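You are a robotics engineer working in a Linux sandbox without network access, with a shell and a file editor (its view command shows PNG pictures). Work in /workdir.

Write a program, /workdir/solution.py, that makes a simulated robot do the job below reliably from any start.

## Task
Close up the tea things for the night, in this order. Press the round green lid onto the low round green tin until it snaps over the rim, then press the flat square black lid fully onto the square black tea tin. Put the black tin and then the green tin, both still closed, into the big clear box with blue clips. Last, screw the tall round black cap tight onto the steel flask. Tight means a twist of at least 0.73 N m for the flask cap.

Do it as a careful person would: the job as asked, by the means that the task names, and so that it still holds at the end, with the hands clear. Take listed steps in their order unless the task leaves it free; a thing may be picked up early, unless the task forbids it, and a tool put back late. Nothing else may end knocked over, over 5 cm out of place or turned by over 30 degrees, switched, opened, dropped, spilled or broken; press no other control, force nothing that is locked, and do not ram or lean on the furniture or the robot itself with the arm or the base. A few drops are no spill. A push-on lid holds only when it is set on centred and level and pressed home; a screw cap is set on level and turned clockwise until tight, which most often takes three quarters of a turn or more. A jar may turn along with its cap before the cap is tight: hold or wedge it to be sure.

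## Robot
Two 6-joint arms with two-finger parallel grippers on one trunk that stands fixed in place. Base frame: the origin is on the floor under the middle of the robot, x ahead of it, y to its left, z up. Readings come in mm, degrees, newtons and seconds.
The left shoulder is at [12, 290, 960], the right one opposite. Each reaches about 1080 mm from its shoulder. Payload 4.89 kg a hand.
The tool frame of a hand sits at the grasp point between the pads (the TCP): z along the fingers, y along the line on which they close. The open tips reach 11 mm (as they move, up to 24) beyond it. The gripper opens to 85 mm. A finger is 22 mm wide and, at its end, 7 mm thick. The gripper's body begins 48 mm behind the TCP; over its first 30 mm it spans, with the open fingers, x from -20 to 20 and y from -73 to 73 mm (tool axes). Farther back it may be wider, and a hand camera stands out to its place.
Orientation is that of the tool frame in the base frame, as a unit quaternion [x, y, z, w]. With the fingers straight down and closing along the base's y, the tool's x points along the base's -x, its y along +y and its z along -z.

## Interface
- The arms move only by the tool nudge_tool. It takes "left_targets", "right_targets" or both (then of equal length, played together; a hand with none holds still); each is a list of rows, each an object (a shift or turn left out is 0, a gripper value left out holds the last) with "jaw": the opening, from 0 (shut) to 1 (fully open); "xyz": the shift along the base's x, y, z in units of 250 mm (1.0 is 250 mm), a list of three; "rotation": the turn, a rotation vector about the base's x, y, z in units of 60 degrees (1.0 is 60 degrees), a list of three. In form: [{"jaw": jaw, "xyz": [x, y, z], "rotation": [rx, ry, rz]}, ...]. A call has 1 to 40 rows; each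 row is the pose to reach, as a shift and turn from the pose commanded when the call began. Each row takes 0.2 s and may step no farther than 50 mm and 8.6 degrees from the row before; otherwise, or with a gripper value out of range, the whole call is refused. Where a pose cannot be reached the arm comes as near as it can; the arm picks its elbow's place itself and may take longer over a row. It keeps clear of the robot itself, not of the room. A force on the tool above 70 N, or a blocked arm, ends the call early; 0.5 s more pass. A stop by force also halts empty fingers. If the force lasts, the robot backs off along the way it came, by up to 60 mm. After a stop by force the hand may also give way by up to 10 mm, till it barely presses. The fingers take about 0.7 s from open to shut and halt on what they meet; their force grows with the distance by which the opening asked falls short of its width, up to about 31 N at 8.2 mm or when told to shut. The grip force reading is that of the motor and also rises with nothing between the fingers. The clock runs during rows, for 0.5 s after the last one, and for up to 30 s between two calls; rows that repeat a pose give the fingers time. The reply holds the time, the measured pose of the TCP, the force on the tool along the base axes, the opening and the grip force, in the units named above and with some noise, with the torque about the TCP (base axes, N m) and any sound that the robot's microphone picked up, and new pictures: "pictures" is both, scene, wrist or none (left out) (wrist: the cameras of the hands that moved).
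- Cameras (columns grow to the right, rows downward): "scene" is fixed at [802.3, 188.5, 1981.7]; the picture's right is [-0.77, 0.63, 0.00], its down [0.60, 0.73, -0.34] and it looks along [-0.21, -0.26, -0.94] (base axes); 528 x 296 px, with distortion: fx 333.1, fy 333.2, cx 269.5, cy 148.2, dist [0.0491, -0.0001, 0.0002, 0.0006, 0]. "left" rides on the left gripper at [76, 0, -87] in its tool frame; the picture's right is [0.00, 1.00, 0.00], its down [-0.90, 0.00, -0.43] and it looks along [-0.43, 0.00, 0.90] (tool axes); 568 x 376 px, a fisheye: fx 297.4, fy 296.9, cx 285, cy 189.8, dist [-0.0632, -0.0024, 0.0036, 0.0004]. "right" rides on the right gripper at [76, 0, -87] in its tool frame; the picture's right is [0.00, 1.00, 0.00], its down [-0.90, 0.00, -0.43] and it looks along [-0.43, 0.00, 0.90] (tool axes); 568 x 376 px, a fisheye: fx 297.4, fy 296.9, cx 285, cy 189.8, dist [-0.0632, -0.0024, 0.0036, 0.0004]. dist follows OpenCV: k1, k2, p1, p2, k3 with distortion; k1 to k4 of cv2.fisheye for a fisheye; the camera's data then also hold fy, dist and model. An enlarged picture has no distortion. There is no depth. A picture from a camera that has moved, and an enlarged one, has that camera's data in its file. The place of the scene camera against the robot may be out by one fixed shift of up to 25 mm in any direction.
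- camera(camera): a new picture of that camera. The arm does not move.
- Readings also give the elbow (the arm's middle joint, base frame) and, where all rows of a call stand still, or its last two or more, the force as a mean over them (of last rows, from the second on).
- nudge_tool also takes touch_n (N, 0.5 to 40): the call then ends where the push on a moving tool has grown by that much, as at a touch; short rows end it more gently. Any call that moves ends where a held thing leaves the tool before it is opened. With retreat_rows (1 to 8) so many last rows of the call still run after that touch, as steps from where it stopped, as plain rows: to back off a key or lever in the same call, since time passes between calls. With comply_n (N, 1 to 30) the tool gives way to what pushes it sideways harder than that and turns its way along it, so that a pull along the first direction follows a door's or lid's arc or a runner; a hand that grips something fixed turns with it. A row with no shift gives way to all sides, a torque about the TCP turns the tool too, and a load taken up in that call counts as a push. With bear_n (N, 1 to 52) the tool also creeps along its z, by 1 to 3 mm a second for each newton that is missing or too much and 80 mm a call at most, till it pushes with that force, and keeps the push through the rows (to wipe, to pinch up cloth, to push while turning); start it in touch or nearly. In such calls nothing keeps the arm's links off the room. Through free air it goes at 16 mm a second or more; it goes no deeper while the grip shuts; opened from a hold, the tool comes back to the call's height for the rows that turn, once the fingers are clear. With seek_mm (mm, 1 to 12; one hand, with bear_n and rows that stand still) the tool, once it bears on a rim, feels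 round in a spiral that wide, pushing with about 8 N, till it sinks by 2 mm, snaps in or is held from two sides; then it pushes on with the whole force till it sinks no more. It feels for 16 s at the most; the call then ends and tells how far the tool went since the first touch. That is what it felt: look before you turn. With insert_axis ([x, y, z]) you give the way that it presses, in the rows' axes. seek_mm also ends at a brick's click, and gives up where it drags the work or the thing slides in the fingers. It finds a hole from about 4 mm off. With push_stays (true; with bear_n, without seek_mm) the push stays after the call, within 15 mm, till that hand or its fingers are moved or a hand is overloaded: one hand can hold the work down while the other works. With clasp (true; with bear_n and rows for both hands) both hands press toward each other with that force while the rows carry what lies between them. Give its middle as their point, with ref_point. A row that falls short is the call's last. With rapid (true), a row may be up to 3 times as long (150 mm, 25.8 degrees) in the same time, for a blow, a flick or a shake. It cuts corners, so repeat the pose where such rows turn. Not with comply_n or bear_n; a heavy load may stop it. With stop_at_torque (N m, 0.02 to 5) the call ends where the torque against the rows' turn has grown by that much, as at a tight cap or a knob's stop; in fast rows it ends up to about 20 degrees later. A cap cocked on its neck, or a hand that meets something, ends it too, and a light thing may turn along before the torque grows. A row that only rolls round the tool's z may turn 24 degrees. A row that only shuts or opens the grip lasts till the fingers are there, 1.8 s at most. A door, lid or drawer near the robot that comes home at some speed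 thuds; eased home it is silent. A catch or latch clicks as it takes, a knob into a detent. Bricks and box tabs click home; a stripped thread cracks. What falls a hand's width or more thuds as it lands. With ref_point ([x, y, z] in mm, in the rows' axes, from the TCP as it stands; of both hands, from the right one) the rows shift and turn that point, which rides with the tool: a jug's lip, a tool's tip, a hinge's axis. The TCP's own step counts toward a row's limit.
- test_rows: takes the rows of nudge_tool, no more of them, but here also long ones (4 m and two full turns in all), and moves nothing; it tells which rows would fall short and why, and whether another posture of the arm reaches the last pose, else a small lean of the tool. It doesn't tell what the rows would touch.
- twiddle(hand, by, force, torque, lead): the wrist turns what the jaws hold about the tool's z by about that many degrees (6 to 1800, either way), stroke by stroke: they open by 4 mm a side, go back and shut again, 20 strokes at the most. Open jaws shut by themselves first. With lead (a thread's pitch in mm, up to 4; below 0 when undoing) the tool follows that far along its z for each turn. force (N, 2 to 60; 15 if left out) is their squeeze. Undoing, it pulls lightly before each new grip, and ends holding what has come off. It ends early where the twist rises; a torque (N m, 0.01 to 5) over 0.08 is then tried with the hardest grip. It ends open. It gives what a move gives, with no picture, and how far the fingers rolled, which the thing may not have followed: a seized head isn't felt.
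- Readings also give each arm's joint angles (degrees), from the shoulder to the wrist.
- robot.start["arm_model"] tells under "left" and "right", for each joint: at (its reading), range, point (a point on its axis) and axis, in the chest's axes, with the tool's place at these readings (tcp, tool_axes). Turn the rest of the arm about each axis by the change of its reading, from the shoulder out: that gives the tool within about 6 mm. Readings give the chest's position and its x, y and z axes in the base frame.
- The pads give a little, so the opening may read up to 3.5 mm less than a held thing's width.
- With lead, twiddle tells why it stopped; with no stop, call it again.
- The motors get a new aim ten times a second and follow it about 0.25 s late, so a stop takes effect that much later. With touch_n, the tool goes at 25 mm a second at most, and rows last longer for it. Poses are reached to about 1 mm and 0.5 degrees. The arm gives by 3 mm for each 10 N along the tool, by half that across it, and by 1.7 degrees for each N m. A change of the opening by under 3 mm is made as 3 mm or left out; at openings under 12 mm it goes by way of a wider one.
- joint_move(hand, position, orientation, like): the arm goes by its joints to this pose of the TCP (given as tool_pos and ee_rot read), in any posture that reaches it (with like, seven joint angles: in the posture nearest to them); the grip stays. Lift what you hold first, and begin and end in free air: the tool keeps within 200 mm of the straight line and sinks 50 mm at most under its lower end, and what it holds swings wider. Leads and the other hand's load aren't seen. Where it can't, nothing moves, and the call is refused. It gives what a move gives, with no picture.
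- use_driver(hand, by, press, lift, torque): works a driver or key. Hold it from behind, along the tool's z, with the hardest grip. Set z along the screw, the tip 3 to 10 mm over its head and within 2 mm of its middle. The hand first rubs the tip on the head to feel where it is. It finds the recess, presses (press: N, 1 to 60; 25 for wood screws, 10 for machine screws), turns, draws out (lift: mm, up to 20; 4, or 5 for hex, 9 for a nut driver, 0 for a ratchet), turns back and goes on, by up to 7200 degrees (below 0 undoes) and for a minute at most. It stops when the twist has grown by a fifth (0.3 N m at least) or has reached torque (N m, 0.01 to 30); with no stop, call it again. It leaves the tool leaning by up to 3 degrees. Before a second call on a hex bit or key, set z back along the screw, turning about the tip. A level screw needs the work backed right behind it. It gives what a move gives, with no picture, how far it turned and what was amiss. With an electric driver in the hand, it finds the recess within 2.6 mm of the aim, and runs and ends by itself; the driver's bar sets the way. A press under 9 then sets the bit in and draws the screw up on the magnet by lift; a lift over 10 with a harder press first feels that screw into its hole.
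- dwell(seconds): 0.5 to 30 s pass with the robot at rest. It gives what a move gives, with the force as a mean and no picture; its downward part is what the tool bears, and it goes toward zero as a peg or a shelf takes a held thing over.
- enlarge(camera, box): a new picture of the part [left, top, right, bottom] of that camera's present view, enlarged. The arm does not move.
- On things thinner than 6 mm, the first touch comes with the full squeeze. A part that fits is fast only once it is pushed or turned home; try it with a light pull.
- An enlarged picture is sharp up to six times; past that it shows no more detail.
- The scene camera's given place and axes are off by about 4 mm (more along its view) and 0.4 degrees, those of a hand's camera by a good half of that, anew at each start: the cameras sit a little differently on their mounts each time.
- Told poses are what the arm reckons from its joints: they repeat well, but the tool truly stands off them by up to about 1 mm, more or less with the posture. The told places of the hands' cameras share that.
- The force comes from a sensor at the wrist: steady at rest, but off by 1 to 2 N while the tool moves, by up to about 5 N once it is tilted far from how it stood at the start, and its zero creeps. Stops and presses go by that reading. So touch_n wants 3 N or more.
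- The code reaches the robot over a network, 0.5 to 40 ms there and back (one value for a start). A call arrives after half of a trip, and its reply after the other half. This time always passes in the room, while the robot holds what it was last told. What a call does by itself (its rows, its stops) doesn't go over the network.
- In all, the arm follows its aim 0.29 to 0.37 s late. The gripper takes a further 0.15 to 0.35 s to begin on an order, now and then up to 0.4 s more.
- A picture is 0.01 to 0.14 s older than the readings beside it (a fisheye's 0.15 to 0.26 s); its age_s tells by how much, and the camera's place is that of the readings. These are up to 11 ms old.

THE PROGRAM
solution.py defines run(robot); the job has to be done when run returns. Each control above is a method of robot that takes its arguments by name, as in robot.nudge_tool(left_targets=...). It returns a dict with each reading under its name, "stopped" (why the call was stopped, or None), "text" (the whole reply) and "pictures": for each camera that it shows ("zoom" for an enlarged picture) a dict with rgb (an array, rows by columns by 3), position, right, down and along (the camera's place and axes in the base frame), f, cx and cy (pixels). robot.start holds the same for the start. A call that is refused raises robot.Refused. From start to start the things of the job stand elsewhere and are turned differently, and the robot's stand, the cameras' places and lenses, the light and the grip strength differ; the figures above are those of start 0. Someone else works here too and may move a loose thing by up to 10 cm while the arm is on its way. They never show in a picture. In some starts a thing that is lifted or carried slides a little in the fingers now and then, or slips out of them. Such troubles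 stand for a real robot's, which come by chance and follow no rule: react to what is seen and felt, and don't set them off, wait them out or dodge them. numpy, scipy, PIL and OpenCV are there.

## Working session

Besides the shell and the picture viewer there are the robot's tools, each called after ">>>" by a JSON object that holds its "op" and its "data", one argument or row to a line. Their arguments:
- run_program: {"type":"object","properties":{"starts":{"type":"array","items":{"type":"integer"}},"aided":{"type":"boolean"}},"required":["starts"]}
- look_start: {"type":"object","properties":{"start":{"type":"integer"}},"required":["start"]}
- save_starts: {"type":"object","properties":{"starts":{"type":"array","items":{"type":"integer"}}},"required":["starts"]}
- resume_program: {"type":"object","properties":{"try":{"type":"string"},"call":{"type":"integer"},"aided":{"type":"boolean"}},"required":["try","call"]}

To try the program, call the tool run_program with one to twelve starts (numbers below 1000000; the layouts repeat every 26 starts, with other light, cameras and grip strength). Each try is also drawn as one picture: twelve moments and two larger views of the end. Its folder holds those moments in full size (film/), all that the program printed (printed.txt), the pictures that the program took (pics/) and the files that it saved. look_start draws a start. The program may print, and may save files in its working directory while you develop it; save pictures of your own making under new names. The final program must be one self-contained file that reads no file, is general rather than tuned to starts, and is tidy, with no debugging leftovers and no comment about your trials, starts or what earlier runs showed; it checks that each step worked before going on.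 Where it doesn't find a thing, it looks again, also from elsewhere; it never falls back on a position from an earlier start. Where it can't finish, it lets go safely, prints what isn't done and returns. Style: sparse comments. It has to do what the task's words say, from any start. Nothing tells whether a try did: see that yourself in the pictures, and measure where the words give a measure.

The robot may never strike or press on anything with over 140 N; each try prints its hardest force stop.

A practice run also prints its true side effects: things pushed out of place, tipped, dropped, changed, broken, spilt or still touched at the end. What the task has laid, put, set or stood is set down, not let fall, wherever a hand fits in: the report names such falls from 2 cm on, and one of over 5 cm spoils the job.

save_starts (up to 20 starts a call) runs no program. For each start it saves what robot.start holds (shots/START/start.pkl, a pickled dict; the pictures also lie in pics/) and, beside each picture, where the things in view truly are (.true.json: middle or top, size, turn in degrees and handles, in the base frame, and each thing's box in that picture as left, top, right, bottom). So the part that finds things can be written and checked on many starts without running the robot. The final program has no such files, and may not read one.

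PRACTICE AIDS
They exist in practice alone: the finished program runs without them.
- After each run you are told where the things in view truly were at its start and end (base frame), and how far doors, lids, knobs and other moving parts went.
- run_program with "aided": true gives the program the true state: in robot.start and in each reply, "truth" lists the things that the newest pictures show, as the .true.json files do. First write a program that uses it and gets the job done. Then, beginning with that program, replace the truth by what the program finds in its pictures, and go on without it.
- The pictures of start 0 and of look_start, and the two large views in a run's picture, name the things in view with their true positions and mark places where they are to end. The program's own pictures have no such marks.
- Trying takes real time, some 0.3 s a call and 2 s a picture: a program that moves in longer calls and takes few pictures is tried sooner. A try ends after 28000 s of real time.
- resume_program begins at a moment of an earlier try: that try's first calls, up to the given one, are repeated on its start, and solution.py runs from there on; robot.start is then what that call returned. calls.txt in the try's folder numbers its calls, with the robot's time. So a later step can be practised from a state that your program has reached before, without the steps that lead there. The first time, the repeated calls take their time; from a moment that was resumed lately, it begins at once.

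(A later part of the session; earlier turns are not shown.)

```bash
cd /workdir && cat src/00_head.py src/10_things.py src/20_arm.py src/30_robot.py
```

```text
"""Close the two tea tins, put them into the clip box, and screw the cap onto the flask."""
import copy
import math
from dataclasses import dataclass, replace

import cv2
import numpy as np
from scipy.ndimage import gaussian_filter1d, map_coordinates
from scipy.optimize import least_squares
from scipy.spatial import ConvexHull
from scipy.spatial.transform import Rotation

HANDS = ("left", "right")
UP = np.array([0.0, 0.0, 1.0])
BENCH = 850.0
BOX_FLOOR = BENCH + 3.7
OPEN = 85.0


class Trouble(Exception):
    """A step did not go as planned."""


def other(hand):
    return HANDS[hand == "left"]


def wrap(angle, period=360.0):
    return (angle + period / 2) % period - period / 2


def turn2(angle):
    c, s = math.cos(math.radians(angle)), math.sin(math.radians(angle))
    return np.array([[c, -s], [s, c]])


# ---------------------------------------------------------------- things

@dataclass(frozen=True)
class Shape:
    """An upright prism with a rounded rectangle for its outline (mm)."""
    half_x: float
    half_y: float
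    corner: float
    height: float

    @property
    def round(self):
        return self.corner >= self.half_x

    def outline(self, count):
        """Evenly spaced points of the outline, and their outward normals."""
        a, b, c = self.half_x - self.corner, self.half_y - self.corner, self.corner
        angle = np.radians(np.concatenate([np.linspace(q, q + 90, 31) for q in (0, 90, 180, 270)] + [[360]]))
        centre = np.repeat([[a, b], [-a, b], [-a, -b], [a, -b], [a, b]], [31, 31, 31, 31, 1], axis=0)
        points = centre + c * np.c_[np.cos(angle), np.sin(angle)]
        run = np.r_[0, np.cumsum(np.linalg.norm(np.diff(points, axis=0), axis=1) + 1e-9)]
        at = (np.arange(count) + 0.5) / count * run[-1]
        angle = np.interp(at, run, angle)
        points = np.c_[np.interp(at, run, points[:, 0]), np.interp(at, run, points[:, 1])]
        return points, np.c_[np.cos(angle), np.sin(angle)]

    def distance(self, x, y):
        x, y = np.abs(x) - self.half_x + self.corner, np.abs(y) - self.half_y + self.corner
        return np.hypot(np.maximum(x, 0), np.maximum(y, 0)) + np.minimum(np.maximum(x, y), 0) - self.corner


def disc(diameter, height):
    return Shape(diameter / 2, diameter / 2, diameter / 2, height)


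def square(side, corner, height):
    return Shape(side / 2, side / 2, corner, height)


@dataclass(frozen=True)
class Kind:
    body: Shape         # what a finger meets
    rim: Shape          # the top edge that a camera sees, at its height
    colour: str
    hem: Shape = None   # a cover's lower edge, or the inner edge of the box's rim
    depth: float = 0.0  # how far below the top the fingertips grip


KINDS = {
    "green lid": Kind(disc(79, 13), disc(77.1, 12.3), "green", disc(76.6, -0.7), 11),
    "green tin": Kind(disc(72, 44), disc(71.1, 43.6), "green"),
    "closed green tin": Kind(disc(79, 48), disc(77.1, 47.2), "green", disc(76.6, 34.2), 22),
    "black lid": Kind(square(82, 14, 18), square(74.8, 14.8, 17.4), "black", square(77.3, 15.5, 1.1), 16),
    "black tin": Kind(square(74, 12, 113), square(70.6, 13.9, 112.4), "hollow"),
    "closed black tin": Kind(square(82, 14, 116), square(74.8, 14.8, 115.8), "black", square(77.3, 15.5, 99.5), 26),
    "cap": Kind(disc(75, 46), disc(74.8, 44.4), "black", disc(75, 0), 27),
    "flask": Kind(disc(78, 280), disc(47.2, 279), "black"),
    "closed flask": Kind(disc(78, 307), disc(74.8, 305.4), "black", disc(75, 261), 27),
    "box": Kind(Shape(170, 118, 35, 100), Shape(165, 112.8, 39, 89.5), "clear", Shape(157, 104.7, 34, 89.5)),
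}
COVERS = {"green tin": "green lid", "black tin": "black lid", "flask": "cap"}
BOX_INSIDE = Shape(135, 85, 25, 0)
BOX_FLARE = 0.15


@dataclass(frozen=True)
class Thing:
    kind: str
    x: float
    y: float
    yaw: float = 0.0
    foot: float = BENCH

    @property
    def body(self):
        return KINDS[self.kind].body

    @property
    def rim(self):
        return KINDS[self.kind].rim

    @property
    def xy(self):
        return np.array([self.x, self.y])

    @property
    def top(self):
        return self.foot + self.body.height

    @property
    def rim_middle(self):
        return np.array([self.x, self.y, self.foot + self.rim.height])

    def local(self, xy):
        return (xy - self.xy) @ turn2(self.yaw)

    def at(self, xy, **changes):
        return replace(self, x=float(xy[0]), y=float(xy[1]), **changes)

    def beside(self, points):
        """How far the points are from the thing's walls, sideways."""
        return self.body.distance(*np.moveaxis(self.local(points[..., :2]), -1, 0))

    def distance(self, points):
        side, above = self.beside(points), points[..., 2] - self.top
        return np.hypot(np.maximum(side, 0), np.maximum(above, 0)) + np.minimum(np.maximum(side, above), 0)

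    def hull(self, above=-np.inf):
        """Points on the surface."""
        ring = self.body.outline(24)[0] @ turn2(self.yaw).T + self.xy
        levels = np.linspace(max(self.foot, above), self.top, 2 + int(self.body.height // 60))
        return np.concatenate([np.c_[ring, np.full(len(ring), z)] for z in levels])


class OpenBox(Thing):
    """The box as a hand meets it from inside."""

    def beside(self, points):
        inside = BOX_INSIDE.distance(*np.moveaxis(self.local(points[..., :2]), -1, 0))
        rise = np.clip(points[..., 2], BOX_FLOOR, self.top) - BOX_FLOOR
        return np.maximum(super().beside(points), BOX_FLARE * rise - inside)


# ---------------------------------------------------------------- arm geometry
# A pose is (x, y, z, spin, pitch, lean): fingers down, leant about x, pitched about y, spun about z.

FINGERS_DOWN = Rotation.from_quat([0, 1, 0, 0])
SHOULDER = np.array([60.0, 420.0, 960.0])
UPPER_ARM, FOREARM, WRIST_SIDE, WRIST, TOOL = 425.0, 392.0, 134.0, 100.0, 242.0
JOINT_LOW = np.array([-100, -60, 14, -55, 25, -168])
JOINT_HIGH = np.array([100, 105, 150, 262, 155, 168])
LEAST_ROOM, AMPLE_ROOM = 4.0, 25.0


def mirror(hand):
    return np.array([1.0, 1.0 if hand == "left" else -1.0, 1.0])


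def make_pose(xy, z, spin=0.0, pitch=0.0, lean=0.0):
    return np.array([xy[0], xy[1], z, spin, pitch, lean], float)


def raised(pose, dz):
    return pose + [0, 0, dz, 0, 0, 0]


def backed(poses, distance):
    """Drawn back from a grip: upward, or level where the hand grips from the side."""
    spin, level = np.radians(poses[..., 3]), poses[..., 4] > 60
    shift = np.stack([-np.cos(spin) * level, -np.sin(spin) * level, ~level], -1)
    return poses + np.concatenate([distance * shift, 0 * shift], -1)


def rotation(pose):
    return Rotation.from_euler("ZYX", pose[..., 3:] * [1, -1, 1], degrees=True) * FINGERS_DOWN


def pose_of(position, rot):
    return np.r_[position, (rot * FINGERS_DOWN.inv()).as_euler("ZYX", degrees=True) * [1, -1, 1]]


def shoulder(hand):
    return (SHOULDER * mirror(hand))[:2]


def middle_spin(hand, xy):
    """The spin at which the last joint is in the middle of its range."""
    dx, dy = xy - shoulder(hand)
    sideways = math.asin(WRIST_SIDE / max(math.hypot(dx, dy), 2 * WRIST_SIDE))
    return math.degrees(math.atan2(dy, dx) + mirror(hand)[1] * sideways)


def unwound(hand, pose):
    """The same pose, its spin counted the way that the last joint has to turn to it."""
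    middle = middle_spin(hand, pose[:2])
    return np.r_[pose[:3], middle + wrap(pose[3] - middle), pose[4:]]


def tip_reach(opening):
    return 11 + 13 * math.sqrt(max(0.0, 1 - (opening / OPEN) ** 2))


def hand_balls(opening):
    """Balls (x, y, z, radius) that cover the hand, in tool axes: those of the fingers, and the rest."""
    h, tip = opening / 2, tip_reach(opening)
    fingers = [(x, s * (h + out), tip - back, r) for s in (-1, 1) for x in (-7, 7)
               for out, back, r in ((4, 4, 4.5), (4, 13, 5), (7, 24, 7), (9, 35, 9))]
    rest = [(x, s * y, z, 16) for s in (-1, 1) for x in (-7, 7)
            for y, z in ((h + 20, tip - 50), (h / 2 + 41, tip - 70), (58, -82))]
    rest += [(0, y, -68, 21) for y in (-22, 0, 22)]
    rest += [(0, 0, -125, 46), (0, 0, -160, 46), (-42, 0, -101, 30), (82, 0, -98, 27), (55, 0, -112, 20)]
    return np.array(fingers, float), np.array(rest, float)


def arm_links(hand, poses):
    """For each pose: whether the arm reaches it, the tool's axes, and balls that cover the arm."""
    m = mirror(hand)
    axes = rotation(poses).as_matrix()
    along, across = axes[:, :, 2] * m, axes[:, :, 0] * m
    wrist3 = poses[:, :3] * m - TOOL * along - SHOULDER
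    span = np.hypot(wrist3[:, 0], wrist3[:, 1])
    azimuth = np.arctan2(wrist3[:, 1], wrist3[:, 0]) + np.arcsin(np.minimum(WRIST_SIDE / span, 1))
    out = np.c_[np.cos(azimuth), np.sin(azimuth), 0 * azimuth]
    side = np.c_[-out[:, 1], out[:, 0], out[:, 2]]
    link = np.cross(along, side)
    sine = np.linalg.norm(link, axis=1) + 1e-9
    link /= sine[:, None]
    wrist2 = wrist3 - WRIST * link
    a, b = (wrist2 * out).sum(1), wrist2[:, 2]
    bend = np.arccos(np.clip((a * a + b * b - UPPER_ARM ** 2 - FOREARM ** 2) / (2 * UPPER_ARM * FOREARM), -1, 1))
    lift = np.arctan2(a, b) - np.arctan2(FOREARM * np.sin(bend), UPPER_ARM + FOREARM * np.cos(bend))
    nod = np.arctan2(link[:, 2], (link * out).sum(1)) + lift + bend
    roll = np.arctan2((np.cross(link, across) * along).sum(1), -(link * across).sum(1))
    joints = np.degrees(np.c_[-azimuth, lift, bend, nod, np.arctan2(sine, -(side * along).sum(1)), roll])
    reached = ((joints > JOINT_LOW) & (joints < JOINT_HIGH)).all(1) & (span > 260)
    elbow = UPPER_ARM * (np.sin(lift)[:, None] * out + np.cos(lift)[:, None] * UP)
    wrist1 = wrist2 + WRIST_SIDE * side
    limbs = [(-138 * side, elbow - 138 * side, 6, 70), (elbow - 150 * side, elbow + 10 * side, 3, 72),
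             (elbow - 7 * side, wrist1 - 7 * side, 10, 54), (wrist1 + 22 * side, wrist2, 5, 54),
             (wrist2 - 25 * link, wrist3, 4, 54), (wrist3 - 35 * along, wrist3 + 50 * along, 3, 52)]
    centres = np.stack([p + (q - p) * t for p, q, count, _ in limbs for t in np.linspace(0, 1, count)], 1)
    radii = np.concatenate([np.full(count, float(r)) for _, _, count, r in limbs])
    return reached, axes, (centres + SHOULDER) * m, radii


def robot_balls(hand, poses, balls):
    reached, axes, centres, radii = arm_links(hand, poses)
    tool = poses[:, None, :3] + balls[:, :3] @ axes.transpose(0, 2, 1)
    return reached, np.concatenate([tool, centres], 1), np.r_[balls[:, 3], radii]


def sampled(corners, step=20.0):
    """Poses along straight legs, about a step apart; a degree counts as 3 mm."""
    poses = [corners[0][None]]
    for a, b in zip(corners, corners[1:]):
        count = max(1, math.ceil(leg_length(a, b) / step))
        poses.append(a + (b - a) * np.arange(1, count + 1)[:, None] / count)
    return np.concatenate(poses)


def leg_length(a, b):
    d = b - a
    return math.hypot(math.hypot(*d[:3]), 3 * math.hypot(*d[3:]))


class Space:
    """The room as one arm meets it. Well beyond the `fence` the bench counts as full of tall things."""

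    def __init__(self, hand, things, fence, other_pose, load=None, target=None):
        self.hand, self.things, self.fence, self.target = hand, list(things), fence, target
        fingers, rest = hand_balls(OPEN)
        carried = np.zeros((0, 4)) if load is None else np.c_[load, np.zeros(len(load))]
        self.balls = np.concatenate([fingers, carried, rest])
        self.touching, self.in_hand = len(fingers) + len(carried), len(self.balls)
        _, centres, radii = robot_balls(other(hand), other_pose[None], rest)
        self.other = centres[0], radii

    def gaps(self, poses, bench=False):
        """The least gap at each pose (-inf out of reach). The fingers and their load may touch the
        target, and the bench too unless `bench` is set."""
        poses = np.atleast_2d(poses)
        reached, centres, radii = robot_balls(self.hand, poses, self.balls)
        gap = centres[..., 2] - BENCH
        if not bench:
            gap[:, :self.touching] = np.inf
        if self.fence is not None:
            beyond = (centres[..., :2] @ self.fence[:, :2].T + self.fence[:, 2]).max(2)
            gap = np.minimum(gap, np.maximum(200 - beyond, centres[..., 2] - BENCH - 320))
        for thing in self.things:
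            gap = np.minimum(gap, thing.distance(centres))
        if self.target is not None:
            gap[:, self.in_hand - 5:] = np.minimum(gap, self.target.distance(centres))[:, self.in_hand - 5:]
        gap = (gap - radii).min(1)
        theirs, their_radii = self.other
        ours, our_radii = centres[:, radii > 8], radii[radii > 8]
        apart = (ours ** 2).sum(2)[..., None] - 2 * ours @ theirs.T + (theirs ** 2).sum(1)
        gap = np.minimum(gap, (np.sqrt(np.abs(apart)) - their_radii - our_radii[:, None]).min((1, 2)) - 10)
        return np.where(reached, gap, -np.inf)

    def easiest(self, poses, run_up, near=None):
        """Of these poses, each entered straight from `run_up` away, the one with most room: (room, pose)."""
        poses = np.array([unwound(self.hand, pose) for pose in poses])
        room = np.min([self.gaps(backed(poses, share * run_up)) for share in (0, 0.5, 1)], 0)
        room = np.minimum(room, AMPLE_ROOM)
        spin = middle_spin(self.hand, poses[0, :2]) if near is None else near[3]
        best = np.argmax(room - 0.03 * np.abs(poses[:, 3] - spin))
        return room[best], poses[best]

    def route(self, start, goal, climb_cost=0.0):
        """Corners of a short, clear way between two poses, or None."""
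        start, goal = unwound(self.hand, start), unwound(self.hand, goal)
        ends = self.gaps(np.array([start, goal]), bench=True)
        if ends[1] == -np.inf:
            return None
        rng = np.random.default_rng(0)

        def via(pose, z, pull):
            inward = shoulder(self.hand) - pose[:2]
            return np.r_[pose[:2] + pull * inward / np.linalg.norm(inward), max(z, pose[2]), pose[3:]]

        def length(way):
            climb = max(p[2] for p in way) - max(start[2], goal[2])
            return sum(leg_length(a, b) + 15 for a, b in zip(way, way[1:])) + climb_cost * climb

        def penalty(way):
            poses = sampled(way)
            gaps = self.gaps(poses, bench=True)
            run = np.arange(len(poses)) * 20.0
            need = np.minimum(np.minimum(ends[0] - 1 + 0.06 * run, ends[1] - 1 + 0.06 * run[::-1]), 12)
            if (gaps[1:] < np.maximum(need[1:], -40)).any():
                return np.inf
            return 0.08 * (np.clip(28 - gaps[1:], 0, 40) ** 2).sum()

        low = min(start[2], goal[2])
        levels = low + np.array([0, 25, 50, 90, 140, 200, 270, 340])
        plain = [[start, goal]] + [[start, via(start, z, pull), via(goal, z, pull), goal]
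                                   for z in levels for pull in (0, 120)]
        best, best_cost = None, np.inf
        for batch in range(8):
            ways = plain if batch == 0 else []
            for _ in range(0 if batch == 0 else 90):
                z = rng.choice(levels)
                middle = start + (goal - start) * rng.uniform()
                middle[:3] = np.r_[middle[:2] + rng.normal(0, 70 + 20 * batch, 2), z]
                middle[3:] = start[3:] + (goal[3:] - start[3:]) * rng.choice([0, 0.5, 1])
                ends_up = [via(p, p[2] + (z - p[2]) * rng.choice([0, 0.5, 1]), rng.choice([0, 0, 60, 160]))
                           for p in (start, goal)]
                ways.append([start, ends_up[0], middle, ends_up[1], goal])
            for way in sorted(([w[0]] + [b for a, b in zip(w, w[1:]) if leg_length(a, b) > 0.01] for w in ways),
                              key=length):
                if length(way) >= best_cost:
                    break
                cost = length(way) + penalty(way)
                if cost < best_cost:
                    best, best_cost = way, cost
            if best is not None and (batch >= 2 or best_cost < length([start, goal]) + 250):
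                break
        return best


# ---------------------------------------------------------------- the robot's calls

class Body:
    """Sends motions and keeps the newest readings."""

    def __init__(self, robot):
        self.robot = robot
        self.readings = dict(robot.start)
        self.snaps = 0
        self.aim = {hand: self.pose(hand) for hand in HANDS}

    def call(self, name, **args):
        try:
            reply = getattr(self.robot, name)(**args)
        except self.robot.Refused as refusal:
            raise Trouble(f"{name} was refused: {refusal}") from refusal
        self.readings.update(reply)
        self.snaps += "heard: snap" in reply["text"]
        return reply

    def pose(self, hand):
        rot = Rotation.from_quat(self.readings[f"{hand}_ee_rot"])
        return unwound(hand, pose_of(self.readings[f"{hand}_tool_pos"], rot))

    def width(self, hand):
        return self.readings[f"{hand}_grip_width"]

    def play(self, hand, poses, jaw=None, **options):
        """One call through the poses."""
        origin, back = self.aim[hand][:3], rotation(self.aim[hand]).inv()
        rows = [{"xyz": ((pose[:3] - origin) / 250).tolist(),
                 "rotation": ((rotation(pose) * back).as_rotvec(degrees=True) / 60).tolist(),
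                 **({} if jaw is None else {"jaw": jaw})} for pose in poses]
        reply = self.call("nudge_tool", **{f"{hand}_targets": rows}, **options)
        self.aim[hand] = self.pose(hand) if reply["stopped"] or "bear_n" in options else unwound(hand, poses[-1])
        return reply

    def follow(self, hand, corners, step=36.0, **options):
        """Go along straight legs, easing into and out of each."""
        poses, at = [], self.aim[hand]
        for corner in corners:
            corner = unwound(hand, corner)
            d = corner - at
            steps = max(np.linalg.norm(d[:3]) / step, np.abs(d[3:]).sum() / min(8.0, step / 4))
            speeds = np.r_[0.4, np.ones(max(0, math.ceil(steps - 0.8))), 0.4]
            poses += [at + d * t for t in np.cumsum(speeds) / speeds.sum()]
            at = corner
        poses += [at, at]
        while poses:
            count = min(len(poses), 40)
            swing = np.abs(np.array(poses[:count])[:, 3:] - self.aim[hand][3:]).sum(1)
            count = max(1, int((np.maximum.accumulate(swing) < 170).sum()))
            reply = self.play(hand, poses[:count], **options)
            if reply["stopped"]:
                raise Trouble(f"the {hand} arm was {reply['stopped']}")
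            poses = poses[count:]
        if np.linalg.norm(self.pose(hand)[:3] - at[:3]) > 8:
            self.aim[hand] = self.pose(hand)
            raise Trouble(f"the {hand} arm fell short")

    def settle(self, hand, pose, within=0.35):
        """Trim the aim until the measured pose is the wanted one."""
        for _ in range(4):
            now = self.pose(hand)
            shift, turn = pose[:3] - now[:3], rotation(pose) * rotation(now).inv()
            if np.linalg.norm(shift[:2]) < within and math.degrees(turn.magnitude()) < 1.5 * within:
                break
            aim = self.aim[hand]
            self.play(hand, [pose_of(aim[:3] + 0.8 * shift, turn ** 0.8 * rotation(aim))] * 2)

    def feel(self, hand, shift, force, step=4.0):
        """Move straight until the push has grown by `force`; tells whether it did."""
        count = min(40, max(1, math.ceil(np.linalg.norm(shift) / step)))
        poses = [self.aim[hand] + np.r_[shift, 0, 0, 0] * (i + 1) / count for i in range(count)]
        stopped = self.play(hand, poses, touch_n=force)["stopped"]
        if stopped and "left the tool" in stopped:
            raise Trouble(f"the {hand} arm was {stopped}")
        return bool(stopped)

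    def jaws(self, hand, opening):
        self.play(hand, [self.aim[hand]] * 3, jaw=opening / OPEN)
        return self.width(hand)

    def weight(self, hand):
        return -self.call("dwell", seconds=0.5)[f"{hand}_mean force"][2]
```

```bash
cd /workdir && cat src/40_vision.py src/50_plans.py
```

```text
# ---------------------------------------------------------------- pictures

LENS = np.array([76.0, 0.0, -87.0])
LENS_AXES = np.array([[0, 1, 0], [-0.902, 0, -0.432], [-0.432, 0, 0.902]])


class View:
    """A hand camera's picture. `mount` is the camera's estimated error: a turn (degrees) and a shift."""

    def __init__(self, picture, mount, opening):
        self.camera, self.mount = picture, mount
        self.position = np.asarray(picture["position"], float)
        self.axes = np.array([picture["right"], picture["down"], picture["along"]], float)
        self.colour = cv2.GaussianBlur(picture["rgb"].astype(np.float32), (0, 0), 0.7)
        self.tone = np.log(self.colour + 14)
        slope = np.hypot(cv2.Sobel(self.tone, -1, 1, 0), cv2.Sobel(self.tone, -1, 0, 1)) / 8
        self.contrast = np.sqrt((slope ** 2).mean(2))
        self.free = np.zeros(self.contrast.shape, np.uint8)
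        self.free[2:-2, 2:-2] = 1
        rows, columns = np.indices(self.free.shape)
        self.free[np.hypot(columns - picture["cx"], rows - picture["cy"]) > 0.94 * picture["f"]] = 0
        links = [(0, s * y, z, 15) for s in (-1, 1) for y, z in ((opening / 2 + 4, -30), (38, -42), (26, -55))]
        for ball in np.concatenate([*hand_balls(opening), links]):
            if ball[2] > -75:
                centre = self.position + LENS_AXES @ (ball[:3] - LENS) @ self.axes
                radius = picture["f"] * (ball[3] + 1.5) / np.linalg.norm(centre - self.position)
                cv2.circle(self.free, np.int32(self.project(centre)).tolist(), int(radius), 0, -1)

    def project(self, points, mount=None):
        mount = self.mount if mount is None else mount
        axes = Rotation.from_rotvec(mount[:3], degrees=True).as_matrix() @ self.axes
        x, y, z = np.moveaxis((points - self.position) @ axes.T + mount[3:], -1, 0)
        c, k = self.camera, self.camera["dist"]
        r = np.hypot(x, y) + 1e-9
        t = np.minimum(np.arctan2(r, z), 1.3)
        scale = t * (1 + t * t * (k[0] + t * t * (k[1] + t * t * (k[2] + t * t * k[3])))) / r
        return np.stack([c["cx"] + c["f"] * x * scale, c["cy"] + c["fy"] * y * scale], -1)

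    @staticmethod
    def read(image, pixels):
        pixels = pixels.astype(np.float32)
        return cv2.remap(image, pixels[..., 0], pixels[..., 1], cv2.INTER_LINEAR)

    def hide(self, points):
        """Mask what lies behind these points' hull."""
        cv2.fillConvexPoly(self.free, cv2.convexHull(np.int32(self.project(points))), 0)


def colour_match(name, rgb, around):
    """How well a mean colour, and the grey level around it, fit a kind of thing (0 to 1)."""
    red, green, blue = np.moveaxis(rgb, -1, 0)
    total = red + green + blue + 12
    greenness = (green - np.maximum(red, blue)) / total
    chroma = (rgb.max(-1) - rgb.min(-1)) / total
    shade = total / (3 * around + 12)
    if name == "green":
        return np.clip((greenness - 0.025) / 0.05, 0, 1)
    plain = np.clip((0.075 - greenness) / 0.03, 0, 1) * np.clip((0.26 - chroma) / 0.08, 0, 1)
    if name == "black":
        return plain * np.clip((0.9 - shade) / 0.25, 0, 1)
    return plain * np.clip((1.35 - shade) / 0.4, 0, 1) if name == "hollow" else plain


def search(views, kind, low, high, cell=2.5, foot=BENCH, best=4):
    """The likeliest places of a kind of thing in a region, as (score, Thing): where the pictures,
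    laid into the plane of its rim, show that rim and its colour."""
    rim, colour = KINDS[kind].rim, KINDS[kind].colour
    half = int(math.hypot(rim.half_x, rim.half_y) / cell) + 8
    xs, ys = (np.arange(a - half * cell, b + half * cell, cell) for a, b in zip(low, high))
    plane = np.stack(np.broadcast_arrays(xs[:, None], ys, foot + rim.height), -1)
    grid = np.arange(-half, half + 1) * cell
    radius = np.hypot(*np.meshgrid(grid, grid))

    def blend(image, kernel):
        return cv2.filter2D(image, -1, (kernel / kernel.sum()).astype(np.float32), borderType=cv2.BORDER_CONSTANT)

    edges, seen = np.zeros(plane.shape[:2] + (2,), np.float32), np.zeros(plane.shape[:2], np.float32)
    match, weight = seen.copy(), seen.copy()
    for view in views:
        pixels = view.project(plane)
        free = cv2.erode(view.read(view.free, pixels), np.ones((3, 3))).astype(np.float32)
        if not free.any():
            continue
        pixel = np.linalg.norm(view.position - plane.mean((0, 1))) / view.camera["f"]
        tone = view.read(cv2.GaussianBlur(view.tone, (0, 0), max(0.3, 0.4 * cell / pixel)), pixels)
        gx, gy = cv2.Sobel(tone, -1, 0, 1), cv2.Sobel(tone, -1, 1, 0)
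        doubled = np.stack([(gx * gx - gy * gy).sum(2), (2 * gx * gy).sum(2)], -1)
        contrast = cv2.dilate(view.contrast, np.ones((int(cell / pixel) + 1,) * 2))
        strength = view.read(contrast ** 2 / (contrast ** 2 + 0.03 ** 2), pixels)
        edges += doubled * (free * strength / (np.linalg.norm(doubled, axis=2) + 1e-6))[..., None]
        seen += free
        inside, ring = radius < 0.8 * rim.half_y, abs(radius - rim.half_x - 14) < 6
        rgb, cover = view.read(view.colour, pixels) * free[..., None], blend(free, inside)
        around = blend(rgb.mean(2), ring) / (blend(free, ring) + 1e-3)
        match += cover * colour_match(colour, blend(rgb, inside) / (cover[..., None] + 1e-3), around)
        weight += cover
    match = np.maximum(match, 0) / np.maximum(weight, 0.3)

    period = 90 if rim.half_x == rim.half_y else 180
    yaws = [0.0] if rim.round else np.arange(-period / 2, period / 2, 3.0 if period == 180 else 6.0)
    lines = [rim, KINDS[kind].hem] if colour == "clear" else [rim]
    points, normals = np.concatenate([line.outline(int(16 * (rim.half_x + rim.half_y) / cell)) for line in lines], 1)
    scores = []
    for yaw in yaws:
        at = tuple(np.round(points @ turn2(yaw).T / cell + half).astype(int).T)
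        facing = 2 * (np.arctan2(normals[:, 1], normals[:, 0]) + math.radians(yaw))
        kernels = np.zeros((3, len(grid), len(grid)), np.float32)
        for kernel, values in zip(kernels, (np.cos(facing), np.sin(facing), 1.0)):
            np.add.at(kernel, at, values / len(points))
        along, across, cover = (cv2.filter2D(image, -1, kernel, borderType=cv2.BORDER_CONSTANT)
                                for image, kernel in zip((edges[..., 0], edges[..., 1], seen), kernels))
        scores.append((along + across) / np.maximum(cover + 0.15 * (len(views) - 1), 0.7))
    scores = np.array(scores)[:, half:-half, half:-half]
    peak = scores.max(0) * match[half:-half, half:-half]
    found = []
    for _ in range(best):
        i, j = np.unravel_index(peak.argmax(), peak.shape)
        if peak[i, j] <= 0:
            break
        found.append((float(peak[i, j]), Thing(kind, xs[half + i], ys[half + j], yaws[scores[:, i, j].argmax()], foot)))
        cv2.circle(peak, (int(j), int(i)), int(35 / cell), 0, -1)
    return found


def outline_points(kind, turn, top, eye, count=120):
    """The sharpest edges of a thing whose rim has this turn (a matrix) and middle, in the thing's own
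    axes: the rim, or the hem where a cover's wall faces the eye, or the flanks for an eye below the
    rim. Also their outward normals and their directions."""
    spec, eye = KINDS[kind], (eye - top) @ turn
    if eye[2] < 0:
        radius = spec.body.half_x
        opening = math.degrees(math.acos(radius / np.linalg.norm(eye[:2])))
        flanks = [np.r_[turn2(side * opening) @ eye[:2] / np.linalg.norm(eye[:2]), 0] for side in (-1, 1)]
        normals = np.repeat(flanks, count // 2, axis=0)
        heights = np.tile(np.linspace(50, 220, count // 2), 2) - spec.rim.height
        return radius * normals + heights[:, None] * UP, normals, np.tile(UP, (count, 1))
    points, normals = (np.c_[a, np.zeros(count)] for a in spec.rim.outline(count))
    if spec.hem is not None:
        drop, flare = spec.rim.height - spec.hem.height, spec.hem.half_x - spec.rim.half_x
        hem = np.c_[spec.hem.outline(count)[0], np.full(count, -drop)]
        if spec.colour == "clear":
            points, normals = np.r_[points, hem], np.r_[normals, normals]
        else:
            facing = ((eye - points) * normals).sum(1) > -eye[2] * flare / drop
            points[facing] = hem[facing]
    return points, normals, np.cross(UP, normals)


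def find_edges(view, points, normals, tangents, reach, dark):
    """For each point, the pixel of the best edge within `reach` mm across the outline, the direction
    across it, a weight that is 0 where no edge shows, and whether the point is in sight."""
    pixels = view.project(points)
    tangent = view.project(points + tangents) - pixels
    across = tangent[:, ::-1] * [1, -1] / np.linalg.norm(tangent, axis=1, keepdims=True)
    scale = ((view.project(points + normals) - pixels) * across).sum(1)
    across *= np.sign(scale)[:, None]
    span = max(1.5, reach * np.median(np.abs(scale)))
    offsets = np.arange(-math.ceil(span) - 3, math.ceil(span) + 3.01, 0.25)
    probes = pixels[:, None] + offsets[:, None] * across[:, None]
    sideways = 0.9 * across[:, None, ::-1] * [1, -1]
    profile = sum(view.read(view.tone, probes + k * sideways) for k in (-1, 0, 1)) / 3
    slope = 4 * gaussian_filter1d(profile, 2.0, axis=1, order=1)
    power = np.sqrt((slope ** 2).mean(2))
    peaks = (power >= np.roll(power, 1, 1)) & (power > np.roll(power, -1, 1)) & (np.abs(offsets) <= span)
    if dark:
        peaks &= slope.sum(2) > 0
    merit = peaks * np.sqrt(power) * np.exp(-0.5 * (offsets / span) ** 2)
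    row, at = np.arange(len(points)), np.clip(merit.argmax(1), 1, len(offsets) - 2)
    before, here, after = (power[row, at + k] for k in (-1, 0, 1))
    offset = offsets[at] + 0.125 * np.clip((before - after) / np.minimum(before - 2 * here + after, -1e-9), -1, 1)
    visible = view.read(view.free, pixels[None])[0] > 0
    weight = visible * merit.any(1) * np.clip((here - 0.012) / 0.04, 0, 1)
    return pixels + offset[:, None] * across, across, weight, visible


def fit_outline(views, kind, place, start, spread, reaches=(5.0, 2.5, 1.2), own_mounts=False):
    """Fit parameters so that a thing's outline lies on the pictures' edges. `place` makes the turn and
    the middle of its top face of them; `spread` is how far each may plausibly be from `start`. With
    `own_mounts` the last six are the camera's mount. Gives them, and the share of the outline that fits."""
    start, spread = np.array(start, float), np.array(spread, float)
    params = start.copy()
    for reach in reaches:
        turn, top = place(params)
        found = []
        for view in views:
            if own_mounts:
                view.mount = params[-6:]
            points, normals, tangents = outline_points(kind, turn, top, view.position)
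            dark = KINDS[kind].colour == "black" and view.position[2] > top[2]
            edges = find_edges(view, points @ turn.T + top, normals @ turn.T, tangents @ turn.T, reach, dark)
            found.append((view, points, *edges))

        def misses(p):
            turn, top = place(p)
            return np.concatenate([((view.project(points @ turn.T + top, p[-6:] if own_mounts else None) - edges)
                                    * across).sum(1) for view, points, edges, across, _, _ in found])

        weight, visible = (np.concatenate([f[i] for f in found]) for i in (4, 5))
        soft = 0.6 * reach

        def residuals(p):
            miss = misses(p)
            return np.r_[0.4 * weight * miss / np.sqrt(1 + (miss / soft) ** 2) ** 0.8, (p - start) / spread]

        params = least_squares(residuals, params, x_scale=np.minimum(spread, 1.0), max_nfev=15).x
    fits = (weight > 0.2) & (np.abs(misses(params)) < 1.3)
    return params, fits.sum() / max(visible.sum(), 0.5 * len(visible))


def turn3(yaw, tilt_x=0.0, tilt_y=0.0):
    return Rotation.from_euler("ZXY", [yaw, tilt_x, tilt_y], degrees=True).as_matrix()


def refine(views, thing, reaches=(5.0, 2.5, 1.2), depth_error=0.3):
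    """The exact place of a standing thing, and how well its outline fits."""
    spread = [20, 20, depth_error, 0.01 if thing.rim.round else 20]
    shifts = [(0, 0)]
    if thing.kind == "box":  # its rim's two edges are easily taken for each other
        shifts, reaches = np.mgrid[-7:8:7, -7:8:7].reshape(2, -1).T, (3.5, 2.0, 1.2)
    fits = [fit_outline(views, thing.kind, lambda p: (turn3(p[3]), p[:3]),
                        [*(thing.rim_middle + [dx, dy, 0]), thing.yaw], spread, reaches) for dx, dy in shifts]
    params, quality = max(fits, key=lambda fit: fit[1])
    return thing.at(params, yaw=params[3], foot=params[2] - thing.rim.height), quality


class Floor:
    """What lies on the box's floor, told by the edges in pictures of it."""

    def __init__(self, views, box):
        self.grid = np.mgrid[-128:129:2, -78:79:2].transpose(1, 2, 0).astype(float)
        plane = np.dstack([box.xy + self.grid @ turn2(box.yaw).T, np.full(self.grid.shape[:2], BOX_FLOOR + 6)])
        self.edges = np.zeros(self.grid.shape[:2], complex)
        for view in views:
            pixels = view.project(plane)
            tone = view.read(cv2.GaussianBlur(view.tone, (0, 0), 1.0), pixels).mean(2)
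            slope = (cv2.Sobel(tone, -1, 0, 1) + 1j * cv2.Sobel(tone, -1, 1, 0)) / 8
            free = cv2.erode(view.read(view.free, pixels), np.ones((3, 3)))
            self.edges += free * slope ** 2 / (np.abs(slope) ** 2 + 0.08 ** 2) / len(views)

    def cost(self, place, tin):
        """How bad a place is. A tall tin wants bare floor out of the way; a low one may also rest on
        one layer of things that bears it on all sides."""
        offsets = self.grid - place
        inside = tin.distance(offsets[..., 0], offsets[..., 1]) < 0
        edges, offsets = self.edges[inside], offsets[inside]
        cover = np.abs(edges).mean()
        if tin.height > 2 * tin.half_x:
            return cover - 0.001 * np.linalg.norm(place)
        weakest = min(np.abs(edges[offsets @ turn2(angle)[:, 0] > 0.45 * tin.half_x]).mean()
                      for angle in range(0, 360, 45))
        return min(cover, 0.15 + 2 * (cover - abs(edges.mean())) - weakest) + 0.0005 * np.linalg.norm(place)


# ---------------------------------------------------------------- plans

PARKED = {hand: make_pose((np.array([300, 560, 0]) * mirror(hand))[:2], 1250) for hand in HANDS}
PITCHES = (0, 12, -12, 24, -24, 36, -36)
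SIDE_RUN_UP, FLASK_GRIP = 90.0, 195.0


def closed(thing):
    return replace(thing, kind="closed " + thing.kind)


def seat(vessel, cover):
    """A vessel's cover as it sits when it is home."""
    return replace(vessel, kind=cover, foot=closed(vessel).top - KINDS[cover].body.height)


def yaws(thing):
    return np.arange(0, 360, 15.0) if thing.body.round else thing.yaw + np.arange(0, 360, 90.0)


def grips(thing, pitch):
    """The poses that hold a thing from above."""
    depth, slant = KINDS[thing.kind].depth, math.radians(pitch)
    z = thing.top - depth + 11 * (math.cos(slant) + abs(math.sin(slant)))
    ahead = (z - thing.top + min(depth, 18) / 2) * math.tan(slant)
    return np.array([make_pose(thing.xy - ahead * turn2(spin)[:, 0], z, spin, pitch) for spin in yaws(thing)])


def side_grips(flask):
    return np.array([make_pose(flask.xy - 2 * turn2(spin)[:, 0], flask.foot + FLASK_GRIP, spin, 76)
                     for spin in np.arange(-90, 91, 7.5)])


def stroke_limits(hand, xy):
    """The highest and the lowest spin that the wrist can comfortably take here."""
    middle = middle_spin(hand, xy)
    return middle + 158, middle - 158


class Hold:
    """A thing in a hand: its axes and the middle of its rim, in tool axes."""

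    def __init__(self, name, thing, pose):
        self.name, self.origin = name, thing
        back = rotation(pose).inv()
        self.turn = back.as_matrix() @ turn3(thing.yaw)
        self.middle = back.apply(thing.rim_middle - pose[:3]) * [1, 0, 1]
        self.as_gripped = self.turn, self.middle

    def hull(self):
        return Thing(self.origin.kind, 0, 0, 0, -self.origin.rim.height).hull() @ self.turn.T + self.middle

    def thing(self, pose):
        """Where the thing is with the hand at this pose."""
        middle, axes = pose[:3] + rotation(pose).apply(self.middle), rotation(pose).as_matrix() @ self.turn
        yaw = math.degrees(math.atan2(axes[1, 0], axes[0, 0]))
        return self.origin.at(middle, yaw=yaw, foot=middle[2] - self.origin.rim.height)

    def placings(self, goal):
        """The poses that stand the thing level at the goal."""
        turns = [Rotation.from_matrix(turn3(yaw) @ self.turn.T) for yaw in yaws(goal)]
        return np.array([pose_of(goal.rim_middle - turn.apply(self.middle), turn) for turn in turns])


class World:
    """Where the things are believed to be, and how the arms can get at them."""

    def __init__(self):
        self.things, self.fence, self.work_area = {}, None, None

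    def mark_out(self):
        places = [thing.xy for thing in self.things.values()]
        self.work_area = ConvexHull(places, qhull_options="QJ").equations
        self.fence = ConvexHull(places + [(0, 700), (0, -700)]).equations

    def changed(self, name, thing):
        world = copy.copy(self)
        world.things = {**self.things, name: thing}
        return world

    def space(self, hand, other_pose=None, load=None, without=(), target=None, open_box=False):
        things = [OpenBox(**vars(thing)) if open_box and name == "box" else thing
                  for name, thing in self.things.items() if name not in without]
        return Space(hand, things, self.fence, PARKED[other(hand)] if other_pose is None else other_pose, load, target)

    def access(self, hand, poses, thing, without, other_pose=None, near=None):
        """The easiest of the poses at a thing, and the room that it leaves."""
        space = self.space(hand, other_pose, without=without, target=thing, open_box=True)
        return space.easiest(poses, SIDE_RUN_UP if poses[0, 4] > 60 else self.run_up(thing) + 35, near)

    def run_up(self, thing):
        """How far a thing has to rise to be clear of what it stands in or on."""
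        return 15 + max([0] + [t.top - thing.foot for t in self.things.values() if t.beside(thing.xy) < 0 and t.kind != thing.kind])

    def carry(self, name, goal, onto=None):
        """The best (room, hand, pitch) for taking a thing to a goal in one grip."""
        thing, best, best_merit = self.things[name], (-np.inf, None, 0), -np.inf
        for pitch in PITCHES:
            for hand in HANDS:
                room = self.access(hand, grips(thing, pitch), thing, [name])[0]
                if room >= LEAST_ROOM:
                    room = min(room, self.access(hand, grips(goal, pitch), goal, [name, onto])[0])
                stretch = max(np.linalg.norm(t.xy - shoulder(hand)) for t in (thing, goal))
                merit = room - 0.4 * abs(pitch) - 0.004 * stretch
                if room >= LEAST_ROOM and merit > best_merit:
                    best, best_merit = (room, hand, pitch), merit
        return best

    def free_spots(self, name, margin):
        """Bare places on the bench among the things, the nearest first."""
        thing = self.things[name]
        grid = np.mgrid[300:1000:20, -400:600:20].reshape(2, -1).T.astype(float)
        free = (grid @ self.work_area[:, :2].T + self.work_area[:, 2]).max(1) < 30
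        for neighbour in self.things.keys() - {name}:
            free &= self.things[neighbour].beside(grid) > thing.body.half_x + margin
        return [thing.at(xy, foot=BENCH) for xy in sorted(grid[free], key=lambda xy: np.linalg.norm(xy - thing.xy))]

    def relay(self, name, goal, onto=None):
        """A place to set a thing down on its way to a goal that no single grip serves."""
        best, best_merit = None, -np.inf
        detour = [(np.linalg.norm(spot.xy - self.things[name].xy) + np.linalg.norm(spot.xy - goal.xy), spot)
                  for spot in self.free_spots(name, 45)]
        for length, spot in sorted(detour, key=lambda pair: pair[0])[:180:2]:
            if AMPLE_ROOM - 0.05 * length < best_merit:
                break
            second, _, pitch = self.changed(name, spot).carry(name, goal, onto)
            if second >= LEAST_ROOM:
                first, _, first_pitch = self.carry(name, spot)
                merit = (first + second) / 2 - 0.4 * (abs(pitch) + abs(first_pitch)) - 0.05 * length
                if merit > best_merit:
                    best, best_merit = spot, merit
        return best

    def flask_station(self, holders):
        """The hand that holds the flask, its grip there, and where the flask stands to be capped."""
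        flask, best, best_merit = self.things["flask"], None, -np.inf
        for holder in holders:
            turner = other(holder)
            at_home = self.access(holder, side_grips(flask), flask, ["flask"])[0]
            for spot in [flask] + self.free_spots("flask", 50) if at_home >= LEAST_ROOM else []:
                cost = 0.04 * np.linalg.norm(spot.xy - flask.xy)
                if at_home - cost < best_merit:
                    break
                spins = np.linspace(*stroke_limits(turner, spot.xy), 12)
                turning = np.array([make_pose(spot.xy, spot.foot + z, spin) for z in (290, 372) for spin in spins])
                if not arm_links(turner, turning)[0].all():
                    continue
                room, grip = self.access(holder, side_grips(spot), spot, ["flask"])
                room = min(room, at_home, self.space(turner, grip, without=["flask"]).gaps(turning).min())
                if "cap" in self.things:
                    cap = self.things["cap"]
                    room = min(room, self.changed("flask", spot).access(turner, grips(cap, 0), cap, ["cap"], grip)[0])
                if room >= LEAST_ROOM and room - cost > best_merit:
                    best, best_merit = (holder, grip, spot), room - cost
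        if best is None:
            raise Trouble("there is no place where both hands get at the flask")
        return best

    def viewpoint(self, space, name, near, scale=1.0, high=False, hold=None):
        """A pose near `near` from which the hand's camera has a clear view of a thing's rim. The thing
        shows `high` in the picture if that is asked for, or if what the hand holds fills the rest."""
        thing, high = self.things[name], high or hold is not None
        turns = np.array([[0, 0, 0, near[3] + spin, pitch, 0] for spin in range(-180, 180, 15)
                          for pitch in (*PITCHES, 48, -48)], float)
        ways = rotation(turns)
        tipped = 0 if hold is None else np.degrees(np.arccos(np.minimum(ways.apply(hold.turn[:, 2])[:, 2], 1)))
        others = [t for n, t in self.things.items() if n != name and t.top > thing.top]
        best, best_cost = None, np.inf
        for farther in (1.0, 1.25, 1.6):
            if name == "box":
                depth, aside = math.sqrt(scale) * farther * (360 if high else 290), 0.2 if high else 0.33
            else:
                depth, aside = scale * farther * (187 if high else 165), 0.1 if high else 0.3
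            sight = np.array([-aside * depth, 0, depth])
            poses = turns + np.c_[thing.rim_middle - ways.apply(LENS + sight), np.zeros((len(turns), 3))]
            poses = np.array([unwound(space.hand, pose) for pose in poses])
            rays = -ways.apply(sight)
            slant = np.degrees(np.arccos(rays[:, 2] / np.linalg.norm(sight)))
            gaps = space.gaps(poses, bench=True)
            cost = np.maximum(slant - 20, 0) + 2 * np.maximum(AMPLE_ROOM + 5 - gaps, 0) + 40 * (farther - 1)
            cost += 0.05 * np.array([leg_length(pose, near) for pose in poses]) + np.maximum(tipped - 13, 0)
            for neighbour in others:
                line = thing.rim_middle + rays[:, None] * np.array([0.1, 0.3, 0.5, 0.7])[:, None]
                cost += np.maximum(35 - neighbour.distance(line).min(1), 0)
            cost[gaps < 10] = np.inf
            if cost.min() < best_cost:
                best, best_cost = poses[cost.argmin()], cost.min()
        if best is None:
            raise Trouble(f"there is no place from which to look at the {name}")
        return best

    def box_spot(self, name, floor):
        """Where a tin goes in the box, in the box's axes."""
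        body, box = KINDS[name].body, self.things["box"]
        grid = np.mgrid[-120:121:4, -60:61:3].reshape(2, -1).T.astype(float)
        fits = BOX_INSIDE.distance(*np.moveaxis(grid[:, None] + body.outline(24)[0], -1, 0)).max(1) < -2
        for neighbour in self.things.keys() - {name, "box"}:
            fits &= self.things[neighbour].beside(box.xy + grid @ turn2(box.yaw).T) > body.half_x + 13
        places = sorted(grid[fits], key=lambda place: floor.cost(place, body))
        for least in (9, LEAST_ROOM):
            for place in places[:500]:
                goal = self.in_box(name, place)
                if any(self.access(hand, grips(goal, 0), goal, [name])[0] >= least for hand in HANDS):
                    return place
        raise Trouble(f"there is no room in the box for the {name}")

    def boxed(self, thing):
        """Whether a thing is within the box's walls."""
        return "box" in self.things and BOX_INSIDE.distance(*self.things["box"].local(thing.xy)) < -15

    def in_box(self, name, offset):
        box = self.things["box"]
        return Thing("closed " + name, *(box.xy + turn2(box.yaw) @ offset), box.yaw, BOX_FLOOR)
```

```bash
cd /workdir && cat src/60_sight.py
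```

```text
# ---------------------------------------------------------------- looking

SEARCH_LOW, SEARCH_HIGH = (250, -480), (1120, 650)
OVERVIEWS = [[(430, 230, 1300, 0, 0), (680, 210, 1300, 0, 15), (790, 120, 1340, -165, -35)],
             [(560, 400, 1330, -40, 10), (560, 20, 1330, 0, 20), (720, 300, 1350, -150, -30)]]


class Rig:
    """The two arms and their cameras among the things."""

    def __init__(self, robot):
        self.body, self.world = Body(robot), World()
        self.things = self.world.things
        self.holds, self.mounts, self.floor = {}, {}, None

    def space(self, hand, **options):
        load = self.holds[hand].hull() if hand in self.holds else None
        return self.world.space(hand, self.body.pose(other(hand)), load, **options)

    def access(self, hand, poses, thing, without, near=None):
        room, pose = self.world.access(hand, poses, thing, without, self.body.pose(other(hand)), near)
        if room < LEAST_ROOM - 2:
            raise Trouble(f"the {hand} hand has no room at the {thing.kind}")
        return pose

    def way(self, hand, pose, climb_cost):
        way = self.space(hand).route(self.body.aim[hand], pose, climb_cost)
        if way is None:
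            raise Trouble(f"the {hand} arm has no clear way")
        return way

    def go(self, hand, pose):
        climb_cost, step = (4, 26) if hand in self.holds else (0, 42)
        self.body.follow(hand, self.way(hand, pose, climb_cost)[1:], step)

    def park(self, hand):
        if leg_length(self.body.aim[hand], PARKED[hand]) > 20:
            self.go(hand, PARKED[hand])

    def look(self, hand, name=None):
        """A picture, with what is held and what may stand in front of the named thing masked out."""
        picture = self.body.call("camera", camera=hand)["pictures"][hand]
        view = View(picture, self.mounts.get(hand, np.zeros(6)), self.body.width(hand))
        if hand in self.holds:
            pose = self.body.pose(hand)
            self.check_hold(self.holds[hand], pose, view)
            view.hide(pose[:3] + rotation(pose).apply(self.holds[hand].hull()))
        if name is not None:
            level = self.things[name].rim_middle[2]
            for neighbour in self.things.keys() - {name, "box"}:
                if self.things[neighbour].top > level + 10:
                    view.hide(self.things[neighbour].hull(above=level))
        return view

    @staticmethod
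    def check_hold(hold, pose, view):
        """Measure how far a held thing has slid down, or else how it has tipped, between the pads."""
        axes, (turn, middle) = rotation(pose).as_matrix(), hold.as_gripped

        def in_tool(p):
            return turn3(0, 0, p[2]) @ turn, middle - p[0] * turn[:, 2] + [p[1], 0, 0]

        def place(p):
            turn, middle = in_tool(p)
            return axes @ turn, pose[:3] + axes @ (middle + [0, p[3], 0])

        for spread, least in (([6, 0.01, 0.01, 0.5], 0.55), ([6, 4, 6, 0.5], 0.8)):
            fits = [fit_outline([view], hold.origin.kind, place, [slid, 0, 0, 0], spread, (5, 2.5, 1.0))
                    for slid in (0, 7, 14)]
            params, quality = max(fits, key=lambda fit: fit[1] - 0.01 * np.abs(fit[0]).sum())
            if quality > least:
                hold.turn, hold.middle = in_tool(params * (np.abs(params) > 1.5))
                return

    def survey(self, names):
        """Look over the bench with both hands and find the named things."""
        views = []
        for overview in OVERVIEWS:
            for hand in reversed(HANDS):
                self.park(other(hand))
                side = mirror(hand)[1]
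                for x, y, z, spin, pitch in overview:
                    self.go(hand, make_pose((x, side * y), z, side * spin, pitch))
                    views.append(self.look(hand))
            found = self.identify(views, names)
            missing = [name for name in names if name not in found]
            if not missing:
                break
        for name in names:
            self.things.pop(name, None)
        self.things.update({name: thing for name, thing in found.items() if thing is not None})
        if missing:
            raise Trouble(f"the {missing[0]} is nowhere to be seen")

    def identify(self, views, names):
        """The things by name. A cover that sits on its vessel is None."""
        def candidates(kind):
            return search(views, kind, SEARCH_LOW, SEARCH_HIGH, cell=3.0)

        def apart(thing, others):
            return all(t.beside(thing.xy) > 20 for t in others if t and "box" not in (t.kind, thing.kind))

        known = [thing for name, thing in self.things.items() if name not in names]
        kinds = {name: "closed " + name if name in COVERS and COVERS[name] not in names else name for name in names}
        found = {}
        scored = [(score, name, thing) for name in names for score, thing in candidates(kinds[name])]
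        for score, name, thing in sorted(scored, key=lambda entry: -entry[0]):
            least = 0.2 if name in COVERS else 0.3
            if score > least and name not in found and apart(thing, [*known, *found.values()]):
                found[name] = thing
        for vessel, cover in COVERS.items():
            if cover in names and not (vessel in found and cover in found):
                others = known + [thing for name, thing in found.items() if name not in (vessel, cover)]
                for score, thing in candidates("closed " + vessel):
                    if score > 0.4 and apart(thing, others):
                        found[vessel], found[cover] = thing, None
                        break
        return found

    def recognise(self, view, name):
        """The thing as one picture shows it near its old place, or None."""
        thing, best, best_merit = self.things[name], None, 0.0
        neighbours = [t for n, t in self.things.items() if "box" not in (n, name) and t.beside(thing.xy) > 10]
        level_known = view.mount.any() and (name == "box" or thing.foot == BENCH and not self.world.boxed(thing))
        for score, guess in search([view], thing.kind, thing.xy - 140, thing.xy + 140, 2.0, thing.foot, 3):
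            if score > max(0.25, best_merit) and all(t.beside(guess.xy) > 10 for t in neighbours):
                guess, quality = refine([view], guess, depth_error=0.3 if level_known else 4.0)
                if quality > (0.6 if name == "box" else 0.7) and score * quality > best_merit:
                    best, best_merit = replace(guess, yaw=thing.yaw) if thing.body.round else guess, score * quality
        return replace(best, foot=thing.foot) if best and (level_known or not view.mount.any()) else best

    def locate(self, hand, name, near=None):
        """Find a thing's exact place from close by; if it is gone, look from farther off."""
        if hand not in self.mounts:
            self.calibrate(hand)
        thing, wide = self.things[name], False
        if near is None:
            near = make_pose(thing.xy, thing.top + 80, middle_spin(hand, thing.xy))
        for _ in range(5):
            aside = near + [*(self.things[name].xy - thing.xy), 0, 0, 0, 0]
            self.go(hand, self.world.viewpoint(self.space(hand), name, aside, 2.0 if wide else 1.0, hold=self.holds.get(hand)))
            view = self.look(hand, name)
            seen = self.recognise(view, name)
            if seen is None and wide:
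                break
            if seen is not None:
                shift, self.things[name] = np.linalg.norm(seen.xy - self.things[name].xy), seen
                if shift < 25 and not wide:
                    return view
            wide = seen is None
        raise Trouble(f"the {name} is not where it was seen")

    def calibrate(self, hand):
        """Find how the camera sits on its mount, from views of one low thing from several sides."""
        low = [name for name in self.things if self.things[name].top < BENCH + 60 and self.things[name].foot == BENCH]
        name = min(low or ["flask"], key=lambda n: abs(np.linalg.norm(self.things[n].xy - shoulder(hand)) - 550))
        self.mounts[hand] = np.zeros(6)
        try:
            views = [self.locate(hand, name)]
            thing, first = self.things[name], self.body.aim[hand]
            for spin, scale, high in ((95, 1.0, True), (0, 1.6, False), (-95, 1.0, False)):
                self.go(hand, self.world.viewpoint(self.space(hand), name, first + [0, 0, 0, spin, 0, 0], scale, high))
                views.append(self.look(hand, name))
            height = thing.rim_middle[2]
            params, quality = fit_outline(
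                views, thing.kind, lambda p: (turn3(p[2]), np.r_[p[:2], height]),
                [thing.x, thing.y, thing.yaw, *np.zeros(6)], [20, 20, 0.01 if thing.rim.round else 20, *[0.3] * 3, *[2.5] * 3],
                (8, 5, 2.5, 1.2, 0.8), own_mounts=True)
            if quality < 0.75:
                raise Trouble(f"the views of the {name} do not agree")
        except Trouble:
            del self.mounts[hand]
            raise
        self.mounts[hand], self.things[name] = params[3:], thing.at(params, yaw=params[2])

    def follow_box(self, view):
        """Take the box's new place from a partial view of it, if it has clearly been moved."""
        box, seen = self.things["box"], self.recognise(view, "box")
        if seen and np.linalg.norm(seen.xy - box.xy) > 12 and refine([view], box)[1] < 0.55:
            self.things["box"] = seen

    def study_box(self, hand):
        """Measure the box and see what lies in it."""
        box = self.things["box"]
        spin = box.yaw + (90 if hand == "right" else -90)
        views = [self.locate(hand, "box", make_pose(box.xy, box.top + 120, spin - turn)) for turn in (0, spin)]
        self.things["box"] = replace(refine(views, self.things["box"])[0], foot=BENCH)
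        self.floor = Floor(views, self.things["box"])
```

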